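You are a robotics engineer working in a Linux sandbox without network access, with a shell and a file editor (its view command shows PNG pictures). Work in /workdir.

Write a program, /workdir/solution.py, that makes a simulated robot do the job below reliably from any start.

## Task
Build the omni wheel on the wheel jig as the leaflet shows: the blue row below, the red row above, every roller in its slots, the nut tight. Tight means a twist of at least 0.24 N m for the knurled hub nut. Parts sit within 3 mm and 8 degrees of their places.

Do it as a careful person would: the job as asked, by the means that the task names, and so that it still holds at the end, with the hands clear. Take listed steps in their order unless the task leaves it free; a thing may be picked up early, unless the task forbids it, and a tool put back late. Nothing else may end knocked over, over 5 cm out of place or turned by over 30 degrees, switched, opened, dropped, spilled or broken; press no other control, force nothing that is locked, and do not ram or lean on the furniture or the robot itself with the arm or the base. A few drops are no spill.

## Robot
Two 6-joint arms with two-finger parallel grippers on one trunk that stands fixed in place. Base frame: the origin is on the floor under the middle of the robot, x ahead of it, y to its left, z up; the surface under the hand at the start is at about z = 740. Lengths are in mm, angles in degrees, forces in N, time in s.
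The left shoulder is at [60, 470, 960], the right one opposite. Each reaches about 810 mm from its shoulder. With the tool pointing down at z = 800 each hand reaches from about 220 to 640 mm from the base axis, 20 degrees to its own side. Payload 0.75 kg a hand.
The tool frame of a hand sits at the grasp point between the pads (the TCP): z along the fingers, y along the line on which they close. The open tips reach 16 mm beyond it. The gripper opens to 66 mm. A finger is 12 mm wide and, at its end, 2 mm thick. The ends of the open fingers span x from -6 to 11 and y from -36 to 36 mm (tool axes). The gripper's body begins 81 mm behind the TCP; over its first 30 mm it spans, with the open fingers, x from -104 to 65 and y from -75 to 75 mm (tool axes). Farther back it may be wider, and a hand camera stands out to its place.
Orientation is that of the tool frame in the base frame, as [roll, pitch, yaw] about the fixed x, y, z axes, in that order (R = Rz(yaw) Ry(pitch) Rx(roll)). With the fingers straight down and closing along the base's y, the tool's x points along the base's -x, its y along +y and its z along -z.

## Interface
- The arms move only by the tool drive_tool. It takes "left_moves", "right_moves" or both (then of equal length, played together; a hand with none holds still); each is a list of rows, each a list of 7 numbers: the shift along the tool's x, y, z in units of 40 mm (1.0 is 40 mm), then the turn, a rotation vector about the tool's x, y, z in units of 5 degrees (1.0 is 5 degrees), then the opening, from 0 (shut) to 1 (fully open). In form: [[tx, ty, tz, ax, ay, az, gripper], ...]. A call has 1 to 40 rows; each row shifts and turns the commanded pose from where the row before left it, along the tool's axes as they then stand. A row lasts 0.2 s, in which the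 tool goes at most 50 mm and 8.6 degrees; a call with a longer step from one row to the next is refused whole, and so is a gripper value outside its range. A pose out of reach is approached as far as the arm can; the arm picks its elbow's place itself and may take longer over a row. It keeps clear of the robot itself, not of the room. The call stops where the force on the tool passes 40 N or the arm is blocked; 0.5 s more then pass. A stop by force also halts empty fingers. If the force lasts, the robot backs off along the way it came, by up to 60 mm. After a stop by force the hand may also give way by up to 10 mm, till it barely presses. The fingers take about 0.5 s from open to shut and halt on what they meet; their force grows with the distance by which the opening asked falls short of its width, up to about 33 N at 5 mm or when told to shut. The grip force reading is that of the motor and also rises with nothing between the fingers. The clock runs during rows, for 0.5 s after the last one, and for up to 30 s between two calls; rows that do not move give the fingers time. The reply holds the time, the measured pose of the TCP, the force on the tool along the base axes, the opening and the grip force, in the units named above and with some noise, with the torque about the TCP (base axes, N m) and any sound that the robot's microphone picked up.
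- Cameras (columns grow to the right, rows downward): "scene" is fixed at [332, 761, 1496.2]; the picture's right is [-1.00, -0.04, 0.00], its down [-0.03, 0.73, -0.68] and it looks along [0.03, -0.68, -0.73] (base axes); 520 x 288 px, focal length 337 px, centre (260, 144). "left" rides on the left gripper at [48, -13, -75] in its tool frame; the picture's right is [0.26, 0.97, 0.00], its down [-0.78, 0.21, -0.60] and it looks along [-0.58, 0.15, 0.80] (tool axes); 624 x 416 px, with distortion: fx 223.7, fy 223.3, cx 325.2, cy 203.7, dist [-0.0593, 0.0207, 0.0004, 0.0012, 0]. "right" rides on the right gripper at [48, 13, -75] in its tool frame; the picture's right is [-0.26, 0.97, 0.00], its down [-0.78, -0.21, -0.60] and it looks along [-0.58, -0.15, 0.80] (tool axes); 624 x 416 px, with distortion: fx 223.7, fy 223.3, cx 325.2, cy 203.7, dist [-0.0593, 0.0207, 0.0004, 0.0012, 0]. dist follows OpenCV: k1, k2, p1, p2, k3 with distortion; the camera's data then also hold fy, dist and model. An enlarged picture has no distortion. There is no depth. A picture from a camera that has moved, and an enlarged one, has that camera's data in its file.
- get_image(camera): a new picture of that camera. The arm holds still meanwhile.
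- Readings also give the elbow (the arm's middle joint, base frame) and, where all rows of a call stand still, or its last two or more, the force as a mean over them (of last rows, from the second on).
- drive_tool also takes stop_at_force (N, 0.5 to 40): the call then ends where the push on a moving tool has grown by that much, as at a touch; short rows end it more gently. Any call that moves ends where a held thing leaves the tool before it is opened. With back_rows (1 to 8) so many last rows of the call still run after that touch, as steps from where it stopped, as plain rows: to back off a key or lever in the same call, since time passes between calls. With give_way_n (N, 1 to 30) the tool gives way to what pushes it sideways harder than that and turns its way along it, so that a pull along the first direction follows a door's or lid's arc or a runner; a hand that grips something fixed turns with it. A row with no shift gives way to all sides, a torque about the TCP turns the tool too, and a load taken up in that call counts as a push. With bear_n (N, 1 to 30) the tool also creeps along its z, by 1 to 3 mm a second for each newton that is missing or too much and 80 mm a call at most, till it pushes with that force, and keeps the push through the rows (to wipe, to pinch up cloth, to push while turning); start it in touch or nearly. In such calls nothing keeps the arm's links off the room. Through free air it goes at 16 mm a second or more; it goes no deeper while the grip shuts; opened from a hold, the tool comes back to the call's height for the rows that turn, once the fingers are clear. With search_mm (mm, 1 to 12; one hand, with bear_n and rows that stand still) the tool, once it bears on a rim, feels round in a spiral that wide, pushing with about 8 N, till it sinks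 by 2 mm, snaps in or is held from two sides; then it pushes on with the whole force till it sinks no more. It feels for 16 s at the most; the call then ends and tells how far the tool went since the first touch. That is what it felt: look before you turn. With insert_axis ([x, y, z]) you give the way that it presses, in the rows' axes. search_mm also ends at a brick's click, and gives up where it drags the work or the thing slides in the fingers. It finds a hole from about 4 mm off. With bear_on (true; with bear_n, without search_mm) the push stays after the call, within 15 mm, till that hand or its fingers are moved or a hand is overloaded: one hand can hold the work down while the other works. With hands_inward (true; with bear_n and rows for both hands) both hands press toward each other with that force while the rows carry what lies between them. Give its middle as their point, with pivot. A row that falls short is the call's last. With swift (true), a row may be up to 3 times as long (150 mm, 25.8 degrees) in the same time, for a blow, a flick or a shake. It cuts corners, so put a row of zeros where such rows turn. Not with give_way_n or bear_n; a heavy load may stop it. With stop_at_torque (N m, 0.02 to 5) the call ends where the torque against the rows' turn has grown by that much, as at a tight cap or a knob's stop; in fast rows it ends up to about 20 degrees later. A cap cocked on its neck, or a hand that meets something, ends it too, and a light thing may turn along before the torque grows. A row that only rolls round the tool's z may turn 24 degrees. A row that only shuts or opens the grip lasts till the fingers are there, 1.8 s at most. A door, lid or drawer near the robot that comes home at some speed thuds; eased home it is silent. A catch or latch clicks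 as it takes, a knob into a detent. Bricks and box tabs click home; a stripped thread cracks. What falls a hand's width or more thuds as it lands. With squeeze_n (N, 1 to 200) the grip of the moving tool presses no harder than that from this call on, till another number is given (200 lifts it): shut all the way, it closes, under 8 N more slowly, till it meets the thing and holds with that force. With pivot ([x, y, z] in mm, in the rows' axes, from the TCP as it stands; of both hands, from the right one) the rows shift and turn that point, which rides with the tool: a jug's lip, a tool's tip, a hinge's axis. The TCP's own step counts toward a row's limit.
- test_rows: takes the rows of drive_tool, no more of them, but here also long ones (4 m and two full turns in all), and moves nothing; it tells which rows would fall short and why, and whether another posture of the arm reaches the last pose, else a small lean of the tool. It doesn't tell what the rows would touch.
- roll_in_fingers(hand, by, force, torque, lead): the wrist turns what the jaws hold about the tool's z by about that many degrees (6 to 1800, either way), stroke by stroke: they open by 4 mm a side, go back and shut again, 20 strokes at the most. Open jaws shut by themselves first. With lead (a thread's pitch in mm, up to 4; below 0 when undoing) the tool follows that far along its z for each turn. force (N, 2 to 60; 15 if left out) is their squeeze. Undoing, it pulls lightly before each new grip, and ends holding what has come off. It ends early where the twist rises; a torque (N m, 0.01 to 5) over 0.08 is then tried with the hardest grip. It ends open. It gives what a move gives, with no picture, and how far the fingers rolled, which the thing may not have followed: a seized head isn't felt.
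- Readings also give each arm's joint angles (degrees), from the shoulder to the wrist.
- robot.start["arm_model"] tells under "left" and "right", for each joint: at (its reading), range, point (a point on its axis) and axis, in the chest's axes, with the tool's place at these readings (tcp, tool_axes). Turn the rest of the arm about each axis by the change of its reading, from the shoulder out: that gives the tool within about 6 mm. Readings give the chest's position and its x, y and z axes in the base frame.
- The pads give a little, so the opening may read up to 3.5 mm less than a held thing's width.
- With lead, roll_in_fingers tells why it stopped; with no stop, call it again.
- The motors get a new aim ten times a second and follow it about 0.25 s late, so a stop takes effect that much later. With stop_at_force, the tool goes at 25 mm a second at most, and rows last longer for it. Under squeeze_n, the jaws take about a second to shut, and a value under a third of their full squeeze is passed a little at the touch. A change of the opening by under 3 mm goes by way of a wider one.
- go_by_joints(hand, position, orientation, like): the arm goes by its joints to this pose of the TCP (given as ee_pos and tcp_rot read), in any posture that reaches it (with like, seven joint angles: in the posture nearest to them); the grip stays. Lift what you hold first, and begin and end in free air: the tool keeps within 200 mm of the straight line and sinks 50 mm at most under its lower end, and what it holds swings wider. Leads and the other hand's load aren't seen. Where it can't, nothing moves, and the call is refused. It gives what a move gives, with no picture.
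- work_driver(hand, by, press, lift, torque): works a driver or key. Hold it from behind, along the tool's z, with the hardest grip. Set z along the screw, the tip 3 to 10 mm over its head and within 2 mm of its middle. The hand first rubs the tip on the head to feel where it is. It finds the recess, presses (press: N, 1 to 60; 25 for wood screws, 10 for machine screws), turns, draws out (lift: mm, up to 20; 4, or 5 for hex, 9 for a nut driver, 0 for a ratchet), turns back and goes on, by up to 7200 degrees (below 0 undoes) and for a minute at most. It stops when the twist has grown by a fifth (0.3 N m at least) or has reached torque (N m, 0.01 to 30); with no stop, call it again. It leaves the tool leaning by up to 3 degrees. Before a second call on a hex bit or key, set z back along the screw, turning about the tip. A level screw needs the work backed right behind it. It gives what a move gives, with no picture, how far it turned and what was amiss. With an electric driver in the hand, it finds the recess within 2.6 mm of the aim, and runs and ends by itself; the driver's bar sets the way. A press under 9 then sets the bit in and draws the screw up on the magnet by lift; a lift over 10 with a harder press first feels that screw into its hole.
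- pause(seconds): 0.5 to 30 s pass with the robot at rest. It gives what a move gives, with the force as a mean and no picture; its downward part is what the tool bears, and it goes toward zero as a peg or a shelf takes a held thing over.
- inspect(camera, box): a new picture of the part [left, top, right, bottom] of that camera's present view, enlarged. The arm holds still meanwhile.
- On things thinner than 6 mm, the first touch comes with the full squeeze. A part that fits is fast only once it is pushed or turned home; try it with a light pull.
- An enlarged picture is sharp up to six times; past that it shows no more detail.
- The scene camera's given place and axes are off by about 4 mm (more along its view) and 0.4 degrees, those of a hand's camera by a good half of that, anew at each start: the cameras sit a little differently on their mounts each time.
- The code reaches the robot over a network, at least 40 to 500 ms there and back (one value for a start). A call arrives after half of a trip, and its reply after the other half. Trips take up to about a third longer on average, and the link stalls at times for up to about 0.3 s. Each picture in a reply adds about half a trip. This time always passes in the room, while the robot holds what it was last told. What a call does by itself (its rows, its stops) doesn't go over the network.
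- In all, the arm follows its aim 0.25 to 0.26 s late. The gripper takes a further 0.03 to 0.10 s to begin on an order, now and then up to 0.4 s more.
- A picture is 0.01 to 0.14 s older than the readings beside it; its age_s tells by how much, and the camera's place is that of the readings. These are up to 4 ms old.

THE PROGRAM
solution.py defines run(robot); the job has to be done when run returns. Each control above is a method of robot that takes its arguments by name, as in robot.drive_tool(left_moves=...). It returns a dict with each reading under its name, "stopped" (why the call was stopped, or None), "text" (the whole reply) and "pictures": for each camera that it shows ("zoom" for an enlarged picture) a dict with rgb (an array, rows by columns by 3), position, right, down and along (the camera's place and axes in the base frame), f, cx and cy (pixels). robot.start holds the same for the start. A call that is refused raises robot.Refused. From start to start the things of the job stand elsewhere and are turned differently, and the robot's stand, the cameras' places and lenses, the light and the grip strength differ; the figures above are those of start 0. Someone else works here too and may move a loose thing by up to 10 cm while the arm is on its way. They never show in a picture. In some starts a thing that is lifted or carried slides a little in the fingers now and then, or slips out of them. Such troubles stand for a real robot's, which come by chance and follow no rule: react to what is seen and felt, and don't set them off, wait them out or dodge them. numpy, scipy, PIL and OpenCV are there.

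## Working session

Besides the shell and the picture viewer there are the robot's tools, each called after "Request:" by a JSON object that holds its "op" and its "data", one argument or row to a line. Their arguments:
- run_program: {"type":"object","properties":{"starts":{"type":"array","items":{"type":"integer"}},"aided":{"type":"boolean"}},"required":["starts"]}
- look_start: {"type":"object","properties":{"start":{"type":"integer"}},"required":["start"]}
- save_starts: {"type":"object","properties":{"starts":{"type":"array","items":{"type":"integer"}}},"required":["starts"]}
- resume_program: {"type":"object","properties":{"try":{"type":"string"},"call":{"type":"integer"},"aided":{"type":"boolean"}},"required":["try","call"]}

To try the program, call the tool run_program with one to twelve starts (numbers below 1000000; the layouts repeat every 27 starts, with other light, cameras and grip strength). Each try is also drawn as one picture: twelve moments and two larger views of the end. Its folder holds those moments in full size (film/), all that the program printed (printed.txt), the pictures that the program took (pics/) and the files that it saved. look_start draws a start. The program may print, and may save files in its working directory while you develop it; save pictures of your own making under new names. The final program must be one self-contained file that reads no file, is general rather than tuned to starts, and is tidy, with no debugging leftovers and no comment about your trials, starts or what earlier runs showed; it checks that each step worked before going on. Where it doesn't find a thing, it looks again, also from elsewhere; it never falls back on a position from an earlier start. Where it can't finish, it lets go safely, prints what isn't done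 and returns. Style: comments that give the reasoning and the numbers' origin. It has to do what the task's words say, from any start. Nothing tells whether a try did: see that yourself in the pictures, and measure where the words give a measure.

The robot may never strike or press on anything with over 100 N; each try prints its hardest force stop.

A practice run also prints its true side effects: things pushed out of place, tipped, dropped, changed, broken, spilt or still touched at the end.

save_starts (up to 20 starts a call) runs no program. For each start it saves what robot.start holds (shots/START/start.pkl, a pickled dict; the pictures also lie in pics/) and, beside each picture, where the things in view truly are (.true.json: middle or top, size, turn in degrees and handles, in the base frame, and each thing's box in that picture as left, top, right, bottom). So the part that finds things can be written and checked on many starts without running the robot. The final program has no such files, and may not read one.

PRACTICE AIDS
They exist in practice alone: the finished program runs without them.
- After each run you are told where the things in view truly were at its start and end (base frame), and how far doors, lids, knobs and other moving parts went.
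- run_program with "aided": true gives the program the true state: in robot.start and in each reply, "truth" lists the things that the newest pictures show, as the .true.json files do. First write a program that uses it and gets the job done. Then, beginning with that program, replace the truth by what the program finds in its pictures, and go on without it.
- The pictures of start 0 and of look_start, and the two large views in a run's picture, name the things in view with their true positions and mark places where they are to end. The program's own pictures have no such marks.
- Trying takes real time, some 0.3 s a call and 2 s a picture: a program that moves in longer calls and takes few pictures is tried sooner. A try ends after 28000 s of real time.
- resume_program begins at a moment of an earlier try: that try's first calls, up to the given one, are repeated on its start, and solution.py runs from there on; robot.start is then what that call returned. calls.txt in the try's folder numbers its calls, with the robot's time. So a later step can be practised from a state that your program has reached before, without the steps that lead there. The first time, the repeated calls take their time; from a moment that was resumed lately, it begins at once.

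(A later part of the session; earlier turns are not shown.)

Request:
{"op": "run_program", "data": {
  "starts": [18,19,27,29,33,37,38,44,39,40,31,28]
}}

```text
start 18: the program ran to its end; ended at 2673 s after 1233 calls; force stops 0; side effects: none; picture: runs/027_start18/film.png
truly, at the start (base frame, mm): hexagon hub middle [315.0, 169.0, 776.0], turned 146.0 degrees; blue slotted disc middle [443.0, 266.0, 758.0], turned -76.0 degrees; blue cover disc middle [371.0, 391.0, 755.0], turned -164.0 degrees; rubber roller middle [281.0, 235.0, 751.0], turned 175.0 degrees; rubber roller middle [512.0, 27.0, 759.0], turned 149.0 degrees; rubber roller middle [445.0, 34.0, 759.0], turned -90.0 degrees; rubber roller middle [354.0, -189.0, 751.0], turned -102.0 degrees; rubber roller middle [408.0, 105.0, 751.0], turned -170.0 degrees; rubber roller middle [425.0, -75.0, 761.0], turned 155.0 degrees; red slotted disc middle [568.0, 280.0, 758.0], turned -65.0 degrees; red cover disc middle [580.0, 484.0, 748.0], turned 102.0 degrees; rubber roller middle [617.0, -44.0, 751.0], turned 148.0 degrees; rubber roller middle [352.0, 28.0, 751.0], turned -11.0 degrees; rubber roller middle [670.0, -190.0, 751.0], turned 35.0 degrees; rubber roller middle [323.0, -141.0, 751.0], turned 178.0 degrees; rubber roller middle [292.0, -85.0, 751.0], turned 131.0 degrees
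truly, at the end (base frame, mm): hexagon hub middle [510.0, 145.0, 804.0], turned -93.0 degrees; blue slotted disc middle [510.0, 145.0, 783.0], turned -94.0 degrees; blue cover disc middle [510.0, 145.0, 795.0], turned -93.0 degrees; rubber roller middle [478.0, 167.0, 785.0], turned 146.0 degrees; rubber roller middle [509.0, 106.0, 785.0], turned 86.0 degrees; rubber roller middle [476.0, 127.0, 785.0], turned 26.0 degrees; rubber roller middle [471.0, 146.0, 810.0], turned -3.0 degrees; rubber roller middle [545.0, 163.0, 785.0], turned 26.0 degrees; rubber roller middle [528.0, 111.0, 810.0], turned -63.0 degrees; red slotted disc middle [510.0, 145.0, 808.0], turned 177.0 degrees; red cover disc middle [510.0, 145.0, 820.0], turned -3.0 degrees; rubber roller middle [491.0, 179.0, 810.0], turned 117.0 degrees; rubber roller middle [512.0, 184.0, 785.0], turned -94.0 degrees; rubber roller middle [488.0, 113.0, 810.0], turned 57.0 degrees; rubber roller middle [531.0, 178.0, 810.0], turned -123.0 degrees; rubber roller middle [543.0, 124.0, 785.0], turned 146.0 degrees
Looking again: the roller is not where it was.
The wheel is built; the nut took a twist of 0.40 N m.

start 19: the program ran to its end; ended at 2448 s after 1415 calls; force stops 0; side effects: none; picture: runs/027_start19/film.png
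truly, at the start (base frame, mm): hexagon hub middle [355.0, 164.0, 776.0], turned -96.0 degrees; blue slotted disc middle [402.0, 282.0, 758.0], turned -85.0 degrees; blue cover disc middle [372.0, 453.0, 755.0], turned 88.0 degrees; rubber roller middle [611.0, 20.0, 751.0], turned 37.0 degrees; rubber roller middle [296.0, 16.0, 751.0], turned 18.0 degrees; rubber roller middle [457.0, -111.0, 759.0], turned 70.0 degrees; rubber roller middle [409.0, 88.0, 751.0], turned 80.0 degrees; rubber roller middle [608.0, -182.0, 751.0], turned 104.0 degrees; rubber roller middle [549.0, 59.0, 751.0], turned 73.0 degrees; red slotted disc middle [528.0, 275.0, 758.0], turned -74.0 degrees; red cover disc middle [526.0, 499.0, 748.0], turned -93.0 degrees; rubber roller middle [554.0, 182.0, 761.0], turned 16.0 degrees; rubber roller middle [349.0, 21.0, 751.0], turned -22.0 degrees; rubber roller middle [320.0, -75.0, 751.0], turned -59.0 degrees; rubber roller middle [537.0, -76.0, 759.0], turned -144.0 degrees; rubber roller middle [626.0, 54.0, 751.0], turned -74.0 degrees
truly, at the end (base frame, mm): hexagon hub middle [510.0, 145.0, 804.0], turned -32.0 degrees; blue slotted disc middle [510.0, 145.0, 783.0], turned -152.0 degrees; blue cover disc middle [510.0, 145.0, 795.0], turned -152.0 degrees; rubber roller middle [478.0, 167.0, 785.0], turned -32.0 degrees; rubber roller middle [488.0, 113.0, 810.0], turned 56.0 degrees; rubber roller middle [510.0, 184.0, 785.0], turned -92.0 degrees; rubber roller middle [531.0, 178.0, 810.0], turned -124.0 degrees; rubber roller middle [476.0, 127.0, 785.0], turned 28.0 degrees; red slotted disc middle [510.0, 145.0, 808.0], turned -4.0 degrees; red cover disc middle [510.0, 145.0, 820.0], turned 57.0 degrees; rubber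 roller middle [508.0, 106.0, 785.0], turned -92.0 degrees; rubber roller middle [544.0, 163.0, 785.0], turned 28.0 degrees; rubber roller middle [471.0, 148.0, 810.0], turned -4.0 degrees; rubber roller middle [548.0, 142.0, 810.0], turned 176.0 degrees; rubber roller middle [492.0, 179.0, 810.0], turned -64.0 degrees; rubber roller middle [527.0, 110.0, 810.0], turned 116.0 degrees
The wheel is built; the nut took a twist of 0.38 N m.

start 27: the program ran to its end; ended at 3034 s after 1468 calls; force stops 0; side effects: none; picture: runs/027_start27/film.png
truly, at the start (base frame, mm): hexagon hub middle [304.0, 281.0, 776.0], turned -166.0 degrees; blue slotted disc middle [404.0, 200.0, 758.0], turned -85.0 degrees; blue cover disc middle [440.0, 376.0, 755.0], turned -154.0 degrees; rubber roller middle [335.0, -189.0, 751.0], turned 13.0 degrees; rubber roller middle [325.0, -128.0, 751.0], turned 175.0 degrees; rubber roller middle [591.0, -306.0, 751.0], turned 108.0 degrees; rubber roller middle [647.0, -282.0, 751.0], turned -150.0 degrees; rubber roller middle [442.0, -306.0, 751.0], turned -109.0 degrees; rubber roller middle [531.0, -40.0, 751.0], turned -123.0 degrees; red slotted disc middle [530.0, 194.0, 758.0], turned -74.0 degrees; red cover disc middle [594.0, 377.0, 751.0], turned 30.0 degrees; rubber roller middle [616.0, -158.0, 751.0], turned 43.0 degrees; rubber roller middle [445.0, 103.0, 751.0], turned -87.0 degrees; rubber roller middle [299.0, 91.0, 751.0], turned 63.0 degrees; rubber roller middle [617.0, -47.0, 751.0], turned -172.0 degrees; rubber roller middle [720.0, -237.0, 751.0], turned 82.0 degrees
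truly, at the end (base frame, mm): hexagon hub middle [510.0, 45.0, 804.0], turned -93.0 degrees; blue slotted disc middle [510.0, 45.0, 783.0], turned 147.0 degrees; blue cover disc middle [510.0, 45.0, 795.0], turned 87.0 degrees; rubber roller middle [492.0, 79.0, 810.0], turned 117.0 degrees; rubber roller middle [513.0, 84.0, 785.0], turned 87.0 degrees; rubber roller middle [489.0, 12.0, 810.0], turned 57.0 degrees; rubber roller middle [529.0, 11.0, 810.0], turned -63.0 degrees; rubber roller middle [475.0, 29.0, 785.0], turned -152.0 degrees; rubber roller middle [532.0, 77.0, 810.0], turned -123.0 degrees; red slotted disc middle [510.0, 45.0, 808.0], turned -3.0 degrees; red cover disc middle [510.0, 45.0, 820.0], turned -63.0 degrees; rubber roller middle [549.0, 43.0, 810.0], turned -3.0 degrees; rubber roller middle [543.0, 24.0, 785.0], turned 147.0 degrees; rubber roller middle [509.0, 7.0, 785.0], turned -93.0 degrees; rubber roller middle [477.0, 67.0, 785.0], turned 147.0 degrees; rubber roller middle [471.0, 47.0, 810.0], turned -3.0 degrees
The wheel is built; the nut took a twist of 0.37 N m.

start 29: the program ran to its end; ended at 2826 s after 1496 calls; force stops 0; side effects: none; picture: runs/027_start29/film.png
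truly, at the start (base frame, mm): hexagon hub middle [374.0, 177.0, 776.0], turned -81.0 degrees; blue slotted disc middle [389.0, 277.0, 758.0], turned -77.0 degrees; blue cover disc middle [344.0, 453.0, 754.0], turned -60.0 degrees; rubber roller middle [621.0, 18.0, 751.0], turned 2.0 degrees; rubber roller middle [416.0, 120.0, 751.0], turned -83.0 degrees; rubber roller middle [321.0, -127.0, 751.0], turned -178.0 degrees; rubber roller middle [309.0, -177.0, 751.0], turned -108.0 degrees; rubber roller middle [294.0, 163.0, 751.0], turned 95.0 degrees; rubber roller middle [627.0, 109.0, 751.0], turned 158.0 degrees; red slotted disc middle [515.0, 288.0, 758.0], turned -66.0 degrees; red cover disc middle [581.0, 446.0, 748.0], turned -20.0 degrees; rubber roller middle [495.0, 28.0, 761.0], turned -22.0 degrees; rubber roller middle [629.0, -203.0, 751.0], turned 8.0 degrees; rubber roller middle [437.0, -204.0, 751.0], turned 152.0 degrees; rubber roller middle [650.0, -113.0, 751.0], turned -68.0 degrees; rubber roller middle [472.0, 95.0, 761.0], turned -78.0 degrees
truly, at the end (base frame, mm): hexagon hub middle [510.0, 145.0, 804.0], turned 27.0 degrees; blue slotted disc middle [510.0, 145.0, 783.0], turned -151.0 degrees; blue cover disc middle [510.0, 145.0, 795.0], turned 29.0 degrees; rubber roller middle [543.0, 126.0, 785.0], turned -31.0 degrees; rubber roller middle [488.0, 113.0, 810.0], turned 56.0 degrees; rubber roller middle [471.0, 147.0, 810.0], turned 176.0 degrees; rubber roller middle [477.0, 166.0, 785.0], turned 149.0 degrees; rubber roller middle [476.0, 127.0, 785.0], turned 29.0 degrees; red slotted disc middle [510.0, 145.0, 808.0], turned 56.0 degrees; red cover disc middle [510.0, 145.0, 820.0], turned -3.0 degrees; rubber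 roller middle [510.0, 107.0, 785.0], turned 89.0 degrees; rubber roller middle [493.0, 180.0, 810.0], turned -63.0 degrees; rubber roller middle [531.0, 178.0, 810.0], turned -124.0 degrees; rubber roller middle [526.0, 110.0, 810.0], turned -63.0 degrees; rubber roller middle [512.0, 184.0, 785.0], turned 89.0 degrees; rubber roller middle [548.0, 143.0, 810.0], turned -4.0 degrees
Looking again: the roller is not in its seat.
Looking again: stopped in row 16 (left hand): the held thing left the tool; the commanded pose is now the measured one.
The wheel is built; the nut took a twist of 0.38 N m.

start 33: the program ran to its end; ended at 2876 s after 1357 calls; force stops 0; side effects: none; picture: runs/027_start33/film.png
truly, at the start (base frame, mm): hexagon hub middle [396.0, 37.0, 776.0], turned 125.0 degrees; blue slotted disc middle [406.0, 132.0, 758.0], turned -80.0 degrees; blue cover disc middle [370.0, 326.0, 751.0], turned -142.0 degrees; rubber roller middle [532.0, -324.0, 751.0], turned 179.0 degrees; rubber roller middle [291.0, -263.0, 751.0], turned -61.0 degrees; rubber roller middle [490.0, -114.0, 759.0], turned -136.0 degrees; rubber roller middle [420.0, -241.0, 759.0], turned 148.0 degrees; rubber roller middle [283.0, 109.0, 751.0], turned 150.0 degrees; rubber roller middle [311.0, -156.0, 751.0], turned -37.0 degrees; red slotted disc middle [532.0, 136.0, 758.0], turned -69.0 degrees; red cover disc middle [562.0, 310.0, 755.0], turned 13.0 degrees; rubber roller middle [485.0, -68.0, 754.0], turned 179.0 degrees; rubber roller middle [633.0, -311.0, 751.0], turned 48.0 degrees; rubber roller middle [462.0, 40.0, 761.0], turned -101.0 degrees; rubber roller middle [489.0, -334.0, 751.0], turned 171.0 degrees; rubber roller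 middle [551.0, -190.0, 759.0], turned -99.0 degrees
truly, at the end (base frame, mm): hexagon hub middle [510.0, -5.0, 804.0], turned 147.0 degrees; blue slotted disc middle [510.0, -5.0, 783.0], turned 149.0 degrees; blue cover disc middle [510.0, -5.0, 795.0], turned 88.0 degrees; rubber roller middle [476.0, -24.0, 785.0], turned -151.0 degrees; rubber roller middle [492.0, 30.0, 810.0], turned -62.0 degrees; rubber roller middle [531.0, 28.0, 810.0], turned 58.0 degrees; rubber roller middle [543.0, -25.0, 785.0], turned -31.0 degrees; rubber roller middle [477.0, 16.0, 785.0], turned 149.0 degrees; red slotted disc middle [510.0, -5.0, 808.0], turned -122.0 degrees; red cover disc middle [510.0, -5.0, 820.0], turned -122.0 degrees; rubber roller middle [510.0, -44.0, 785.0], turned 89.0 degrees; rubber roller middle [529.0, -39.0, 810.0], turned 118.0 degrees; rubber roller middle [511.0, 34.0, 785.0], turned -91.0 degrees; rubber roller middle [549.0, -6.0, 810.0], turned 178.0 degrees; rubber roller middle [472.0, -4.0, 810.0], turned -2.0 degrees; rubber roller middle [491.0, -38.0, 810.0], turned -122.0 degrees
The wheel is built; the nut took a twist of 0.39 N m.

start 37: the program ran to its end; ended at 2589 s after 1380 calls; force stops 0; side effects: none; picture: runs/027_start37/film.png
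truly, at the start (base frame, mm): hexagon hub middle [337.0, 35.0, 776.0], turned 85.0 degrees; blue slotted disc middle [417.0, 282.0, 758.0], turned -82.0 degrees; blue cover disc middle [386.0, 444.0, 755.0], turned 135.0 degrees; rubber roller middle [550.0, 168.0, 761.0], turned 118.0 degrees; rubber roller middle [467.0, 187.0, 761.0], turned 54.0 degrees; rubber roller middle [614.0, 18.0, 751.0], turned 84.0 degrees; rubber roller middle [393.0, 84.0, 751.0], turned -100.0 degrees; rubber roller middle [678.0, -180.0, 751.0], turned 179.0 degrees; rubber roller middle [556.0, -104.0, 759.0], turned -132.0 degrees; red slotted disc middle [543.0, 282.0, 758.0], turned -71.0 degrees; red cover disc middle [627.0, 425.0, 748.0], turned -90.0 degrees; rubber roller middle [455.0, -30.0, 759.0], turned 65.0 degrees; rubber roller middle [615.0, 175.0, 751.0], turned -110.0 degrees; rubber roller middle [325.0, -91.0, 751.0], turned 93.0 degrees; rubber roller middle [515.0, 100.0, 761.0], turned 0.0 degrees; rubber roller middle [554.0, -202.0, 751.0], turned 131.0 degrees
truly, at the end (base frame, mm): hexagon hub middle [510.0, 145.0, 804.0], turned -93.0 degrees; blue slotted disc middle [510.0, 145.0, 783.0], turned 148.0 degrees; blue cover disc middle [510.0, 145.0, 795.0], turned -92.0 degrees; rubber roller middle [476.0, 127.0, 785.0], turned -152.0 degrees; rubber roller middle [508.0, 106.0, 785.0], turned 87.0 degrees; rubber roller middle [511.0, 184.0, 785.0], turned -92.0 degrees; rubber roller middle [532.0, 177.0, 810.0], turned 56.0 degrees; rubber roller middle [549.0, 142.0, 810.0], turned 176.0 degrees; red slotted disc middle [510.0, 145.0, 808.0], turned -4.0 degrees; red cover disc middle [510.0, 145.0, 820.0], turned -124.0 degrees; rubber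 roller middle [528.0, 111.0, 810.0], turned -64.0 degrees; rubber roller middle [471.0, 147.0, 810.0], turned -4.0 degrees; rubber roller middle [493.0, 180.0, 810.0], turned -64.0 degrees; rubber roller middle [477.0, 166.0, 785.0], turned -32.0 degrees; rubber roller middle [489.0, 112.0, 810.0], turned 56.0 degrees; brass hub washer middle [510.0, 145.0, 830.0], turned 160.0 degrees
Looking again: stopped in row 6 (left hand): the held thing left the tool; the commanded pose is now the measured one.
The wheel is built; the nut took a twist of 0.38 N m.

start 38: the program ran to its end; ended at 2750 s after 1360 calls; force stops 0; side effects: none; picture: runs/027_start38/film.png
truly, at the start (base frame, mm): hexagon hub middle [290.0, 32.0, 776.0], turned -132.0 degrees; blue slotted disc middle [422.0, 169.0, 758.0], turned -80.0 degrees; blue cover disc middle [370.0, 359.0, 751.0], turned -155.0 degrees; rubber roller middle [286.0, -48.0, 751.0], turned -2.0 degrees; rubber roller middle [651.0, -234.0, 751.0], turned -177.0 degrees; rubber roller middle [468.0, -182.0, 759.0], turned -26.0 degrees; rubber roller middle [469.0, 61.0, 761.0], turned -76.0 degrees; rubber roller middle [330.0, -154.0, 751.0], turned -9.0 degrees; rubber roller middle [461.0, -66.0, 759.0], turned -72.0 degrees; red slotted disc middle [548.0, 174.0, 758.0], turned -69.0 degrees; red cover disc middle [529.0, 370.0, 751.0], turned -38.0 degrees; rubber roller middle [479.0, -295.0, 751.0], turned 6.0 degrees; rubber roller middle [599.0, 81.0, 751.0], turned 64.0 degrees; rubber roller middle [543.0, -311.0, 751.0], turned -120.0 degrees; rubber roller middle [375.0, -103.0, 751.0], turned -12.0 degrees; rubber roller middle [612.0, -43.0, 751.0], turned 90.0 degrees
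truly, at the end (base frame, mm): hexagon hub middle [510.0, 45.0, 804.0], turned -33.0 degrees; blue slotted disc middle [510.0, 45.0, 783.0], turned 26.0 degrees; blue cover disc middle [510.0, 45.0, 795.0], turned 26.0 degrees; rubber roller middle [508.0, 6.0, 785.0], turned -94.0 degrees; rubber roller middle [549.0, 41.0, 810.0], turned -4.0 degrees; rubber roller middle [489.0, 13.0, 810.0], turned -124.0 degrees; rubber roller middle [476.0, 27.0, 785.0], turned 26.0 degrees; rubber roller middle [527.0, 10.0, 810.0], turned -64.0 degrees; red slotted disc middle [510.0, 45.0, 808.0], turned -64.0 degrees; red cover disc middle [510.0, 45.0, 820.0], turned 176.0 degrees; rubber roller middle [533.0, 76.0, 810.0], turned -124.0 degrees; rubber roller middle [478.0, 67.0, 785.0], turned 146.0 degrees; rubber roller middle [513.0, 84.0, 785.0], turned 86.0 degrees; rubber roller middle [492.0, 79.0, 810.0], turned 116.0 degrees; rubber roller middle [472.0, 48.0, 810.0], turned -4.0 degrees; brass hub washer middle [510.0, 45.0, 830.0], turned -64.0 degrees
The wheel is built; the nut took a twist of 0.41 N m.

start 44: the program ran to its end; ended at 3157 s after 1412 calls; force stops 0; side effects: none; picture: runs/027_start44/film.png
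truly, at the start (base frame, mm): hexagon hub middle [347.0, 326.0, 776.0], turned 21.0 degrees; blue slotted disc middle [461.0, 246.0, 758.0], turned -87.0 degrees; blue cover disc middle [472.0, 372.0, 760.0], turned -106.0 degrees; rubber roller middle [599.0, 55.0, 761.0], turned 145.0 degrees; rubber roller middle [677.0, -150.0, 751.0], turned 53.0 degrees; rubber roller middle [417.0, -99.0, 751.0], turned 11.0 degrees; rubber roller middle [362.0, 229.0, 751.0], turned 169.0 degrees; rubber roller middle [457.0, 157.0, 751.0], turned 169.0 degrees; rubber roller middle [456.0, -28.0, 759.0], turned 156.0 degrees; red slotted disc middle [587.0, 236.0, 758.0], turned -76.0 degrees; red cover disc middle [641.0, 436.0, 748.0], turned -2.0 degrees; rubber roller middle [513.0, -76.0, 759.0], turned -1.0 degrees; rubber roller middle [332.0, 42.0, 751.0], turned 78.0 degrees; rubber roller middle [349.0, -173.0, 751.0], turned -138.0 degrees; rubber roller middle [658.0, 60.0, 751.0], turned 127.0 degrees; rubber roller middle [649.0, -267.0, 751.0], turned 105.0 degrees
truly, at the end (base frame, mm): hexagon hub middle [560.0, 95.0, 804.0], turned -153.0 degrees; blue slotted disc middle [560.0, 95.0, 783.0], turned 27.0 degrees; blue cover disc middle [560.0, 95.0, 795.0], turned -33.0 degrees; rubber roller middle [598.0, 92.0, 810.0], turned -4.0 degrees; rubber roller middle [538.0, 63.0, 810.0], turned -124.0 degrees; rubber roller middle [526.0, 77.0, 785.0], turned 27.0 degrees; rubber roller middle [592.0, 74.0, 785.0], turned 147.0 degrees; rubber roller middle [561.0, 134.0, 785.0], turned 88.0 degrees; red slotted disc middle [560.0, 95.0, 808.0], turned -64.0 degrees; red cover disc middle [560.0, 95.0, 820.0], turned -64.0 degrees; rubber roller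 middle [543.0, 130.0, 810.0], turned 116.0 degrees; rubber roller middle [558.0, 57.0, 785.0], turned -93.0 degrees; rubber roller middle [581.0, 127.0, 810.0], turned -124.0 degrees; rubber roller middle [527.0, 115.0, 785.0], turned 148.0 degrees; rubber roller middle [521.0, 97.0, 810.0], turned 176.0 degrees; rubber roller middle [577.0, 60.0, 810.0], turned -64.0 degrees
The wheel is built; the nut took a twist of 0.33 N m.

start 39: the program ran to its end; ended at 2942 s after 1413 calls; force stops 0; side effects: none; picture: runs/027_start39/film.png
truly, at the start (base frame, mm): hexagon hub middle [314.0, 180.0, 776.0], turned -139.0 degrees; blue slotted disc middle [442.0, 169.0, 758.0], turned -76.0 degrees; blue cover disc middle [357.0, 360.0, 748.0], turned -161.0 degrees; rubber roller middle [391.0, 63.0, 751.0], turned 124.0 degrees; rubber roller middle [418.0, 62.0, 751.0], turned 176.0 degrees; rubber roller middle [543.0, -122.0, 759.0], turned 51.0 degrees; rubber roller middle [603.0, 54.0, 751.0], turned -107.0 degrees; rubber roller middle [294.0, -304.0, 751.0], turned -88.0 degrees; rubber roller middle [321.0, -105.0, 751.0], turned -157.0 degrees; red slotted disc middle [567.0, 183.0, 758.0], turned -65.0 degrees; red cover disc middle [597.0, 384.0, 748.0], turned -25.0 degrees; rubber roller middle [620.0, -278.0, 751.0], turned -170.0 degrees; rubber roller middle [404.0, -313.0, 751.0], turned 81.0 degrees; rubber roller middle [466.0, -300.0, 751.0], turned -102.0 degrees; rubber roller middle [310.0, -195.0, 751.0], turned 112.0 degrees; rubber roller middle [469.0, -152.0, 759.0], turned 118.0 degrees
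truly, at the end (base frame, mm): hexagon hub middle [510.0, 45.0, 804.0], turned -93.0 degrees; blue slotted disc middle [510.0, 45.0, 783.0], turned 147.0 degrees; blue cover disc middle [510.0, 45.0, 795.0], turned 86.0 degrees; rubber roller middle [545.0, 62.0, 785.0], turned -153.0 degrees; rubber roller middle [542.0, 24.0, 785.0], turned -33.0 degrees; rubber roller middle [549.0, 43.0, 810.0], turned 176.0 degrees; rubber roller middle [507.0, 7.0, 785.0], turned -93.0 degrees; rubber roller middle [488.0, 13.0, 810.0], turned 57.0 degrees; rubber roller middle [477.0, 65.0, 785.0], turned -33.0 degrees; red slotted disc middle [510.0, 45.0, 808.0], turned -64.0 degrees; red cover disc middle [510.0, 45.0, 820.0], turned -4.0 degrees; rubber roller middle [526.0, 10.0, 810.0], turned -64.0 degrees; rubber roller middle [531.0, 77.0, 810.0], turned 56.0 degrees; rubber roller middle [471.0, 47.0, 810.0], turned -4.0 degrees; rubber roller middle [511.0, 84.0, 785.0], turned -93.0 degrees; rubber roller middle [475.0, 28.0, 785.0], turned -153.0 degrees
The wheel is built; the nut took a twist of 0.38 N m.

start 40: the program ran to its end; ended at 2497 s after 1269 calls; force stops 0; side effects: none; picture: runs/027_start40/film.png
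truly, at the start (base frame, mm): hexagon hub middle [300.0, 244.0, 776.0], turned 80.0 degrees; blue slotted disc middle [417.0, 182.0, 758.0], turned -82.0 degrees; blue cover disc middle [406.0, 374.0, 751.0], turned 64.0 degrees; rubber roller middle [509.0, -60.0, 759.0], turned -120.0 degrees; rubber roller middle [289.0, 54.0, 751.0], turned 93.0 degrees; rubber roller middle [643.0, 52.0, 751.0], turned 83.0 degrees; rubber roller middle [589.0, -293.0, 751.0], turned 49.0 degrees; rubber roller middle [305.0, 152.0, 751.0], turned -110.0 degrees; rubber roller middle [471.0, -283.0, 751.0], turned 176.0 degrees; red slotted disc middle [543.0, 182.0, 758.0], turned -71.0 degrees; red cover disc middle [560.0, 396.0, 748.0], turned -94.0 degrees; rubber roller middle [321.0, -151.0, 751.0], turned -95.0 degrees; rubber roller middle [557.0, -156.0, 759.0], turned -90.0 degrees; rubber roller middle [421.0, -18.0, 751.0], turned 78.0 degrees; rubber roller middle [405.0, 81.0, 751.0], turned 120.0 degrees; rubber roller middle [592.0, -222.0, 753.0], turned 71.0 degrees
truly, at the end (base frame, mm): hexagon hub middle [510.0, 45.0, 804.0], turned 147.0 degrees; blue slotted disc middle [510.0, 45.0, 783.0], turned 27.0 degrees; blue cover disc middle [510.0, 45.0, 795.0], turned -94.0 degrees; rubber roller middle [471.0, 46.0, 810.0], turned 177.0 degrees; rubber roller middle [492.0, 79.0, 810.0], turned 117.0 degrees; rubber roller middle [477.0, 65.0, 785.0], turned 146.0 degrees; rubber roller middle [542.0, 24.0, 785.0], turned -34.0 degrees; rubber roller middle [475.0, 28.0, 785.0], turned -153.0 degrees; red slotted disc middle [510.0, 45.0, 808.0], turned -63.0 degrees; red cover disc middle [510.0, 45.0, 820.0], turned 117.0 degrees; rubber roller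 middle [508.0, 6.0, 785.0], turned -93.0 degrees; rubber roller middle [489.0, 12.0, 810.0], turned 58.0 degrees; rubber roller middle [532.0, 77.0, 810.0], turned 57.0 degrees; rubber roller middle [513.0, 84.0, 785.0], turned 86.0 degrees; rubber roller middle [528.0, 11.0, 810.0], turned 117.0 degrees; rubber roller middle [549.0, 42.0, 810.0], turned 177.0 degrees
Looking again: the fingers missed the hub.
The wheel is built; the nut took a twist of 0.37 N m.

start 31: the program ran to its end; ended at 3592 s after 1796 calls; force stops 0; side effects: none; picture: runs/027_start31/film.png
truly, at the start (base frame, mm): hexagon hub middle [362.0, 180.0, 776.0], turned 96.0 degrees; blue slotted disc middle [446.0, 76.0, 758.0], turned -84.0 degrees; blue cover disc middle [414.0, 292.0, 748.0], turned 176.0 degrees; rubber roller middle [293.0, -204.0, 751.0], turned -134.0 degrees; rubber roller middle [586.0, -47.0, 751.0], turned 54.0 degrees; rubber roller middle [691.0, -399.0, 751.0], turned -91.0 degrees; rubber roller middle [572.0, -406.0, 751.0], turned -155.0 degrees; rubber roller middle [404.0, -240.0, 759.0], turned -71.0 degrees; rubber roller middle [406.0, -51.0, 751.0], turned 162.0 degrees; red slotted disc middle [572.0, 73.0, 758.0], turned -73.0 degrees; red cover disc middle [596.0, 260.0, 754.0], turned 161.0 degrees; rubber roller middle [473.0, -93.0, 761.0], turned -123.0 degrees; rubber roller middle [471.0, -156.0, 759.0], turned 148.0 degrees; rubber roller middle [408.0, -4.0, 751.0], turned -91.0 degrees; rubber roller middle [658.0, -231.0, 751.0], turned 2.0 degrees; rubber roller middle [684.0, -342.0, 751.0], turned -26.0 degrees
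truly, at the end (base frame, mm): hexagon hub middle [510.0, -55.0, 804.0], turned 147.0 degrees; blue slotted disc middle [510.0, -55.0, 783.0], turned -35.0 degrees; blue cover disc middle [510.0, -55.0, 795.0], turned 26.0 degrees; rubber roller middle [512.0, -16.0, 785.0], turned -95.0 degrees; rubber roller middle [492.0, -20.0, 810.0], turned -63.0 degrees; rubber roller middle [527.0, -89.0, 810.0], turned -63.0 degrees; rubber roller middle [531.0, -22.0, 810.0], turned 57.0 degrees; red slotted disc middle [510.0, -55.0, 808.0], turned -63.0 degrees; red cover disc middle [510.0, -55.0, 820.0], turned 57.0 degrees; rubber roller middle [475.0, -72.0, 785.0], turned 25.0 degrees; rubber roller middle [508.0, -93.0, 785.0], turned -95.0 degrees; rubber roller middle [479.0, -32.0, 785.0], turned 145.0 degrees; rubber roller middle [489.0, -87.0, 810.0], turned -123.0 degrees; rubber roller middle [548.0, -58.0, 810.0], turned 177.0 degrees; rubber roller middle [471.0, -52.0, 810.0], turned 177.0 degrees; brass hub washer middle [510.0, -55.0, 830.0], turned -33.0 degrees
Looking again: stopped in row 11 (right hand): the held thing left the tool; the commanded pose is now the measured one.
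Looking again: the nut is not where it was.
The wheel is built; the nut took a twist of 0.39 N m.

start 28: the program ran to its end; ended at 2443 s after 1305 calls; force stops 0; side effects: none; picture: runs/027_start28/film.png
truly, at the start (base frame, mm): hexagon hub middle [289.0, 6.0, 776.0], turned -33.0 degrees; blue slotted disc middle [419.0, 289.0, 758.0], turned -82.0 degrees; blue cover disc middle [445.0, 470.0, 754.0], turned -84.0 degrees; rubber roller middle [299.0, 230.0, 751.0], turned 46.0 degrees; rubber roller middle [473.0, -194.0, 751.0], turned -96.0 degrees; rubber roller middle [620.0, -73.0, 751.0], turned 111.0 degrees; rubber roller middle [440.0, 195.0, 751.0], turned -47.0 degrees; rubber roller middle [608.0, 158.0, 751.0], turned 44.0 degrees; rubber roller middle [654.0, -238.0, 751.0], turned -8.0 degrees; red slotted disc middle [545.0, 289.0, 758.0], turned -71.0 degrees; red cover disc middle [612.0, 479.0, 748.0], turned 131.0 degrees; rubber roller middle [516.0, 8.0, 759.0], turned -90.0 degrees; rubber roller middle [407.0, 39.0, 759.0], turned -179.0 degrees; rubber roller middle [492.0, 99.0, 761.0], turned 109.0 degrees; rubber roller middle [612.0, 90.0, 751.0], turned -126.0 degrees; rubber roller middle [543.0, 181.0, 761.0], turned 76.0 degrees
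truly, at the end (base frame, mm): hexagon hub middle [510.0, 145.0, 804.0], turned -153.0 degrees; blue slotted disc middle [510.0, 145.0, 783.0], turned 87.0 degrees; blue cover disc middle [510.0, 145.0, 795.0], turned 87.0 degrees; rubber roller middle [513.0, 183.0, 785.0], turned 87.0 degrees; rubber roller middle [548.0, 144.0, 810.0], turned -2.0 degrees; rubber roller middle [489.0, 113.0, 810.0], turned -122.0 degrees; rubber roller middle [507.0, 106.0, 785.0], turned -93.0 degrees; rubber roller middle [492.0, 180.0, 810.0], turned 118.0 degrees; rubber roller middle [530.0, 178.0, 810.0], turned 58.0 degrees; red slotted disc middle [510.0, 145.0, 808.0], turned -2.0 degrees; red cover disc middle [510.0, 145.0, 820.0], turned 118.0 degrees; rubber roller middle [529.0, 111.0, 810.0], turned -62.0 degrees; rubber roller middle [545.0, 163.0, 785.0], turned 27.0 degrees; rubber roller middle [476.0, 127.0, 785.0], turned -153.0 degrees; rubber roller middle [471.0, 146.0, 810.0], turned 178.0 degrees; rubber roller middle [478.0, 166.0, 785.0], turned 147.0 degrees
The wheel is built; the nut took a twist of 0.37 N m.
```

```bash
cd /workdir; ls; cat build.sh; wc -l parts/*
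```

```text
build.sh
dev
mont.py
parts
pics
runs
shots
solution.py
start0
#!/bin/bash
# build.sh [extra file] : parts -> dev/lib.py ; parts (+extra) -> solution.py
cd /workdir; cat parts/*.py > dev/lib.py; cat parts/*.py $1 > solution.py
   73 parts/1_geometry.py
  109 parts/2_shapes.py
  263 parts/3_arm.py
  451 parts/4_vision.py
  264 parts/5_plan.py
  649 parts/6_job.py
 1809 total
```

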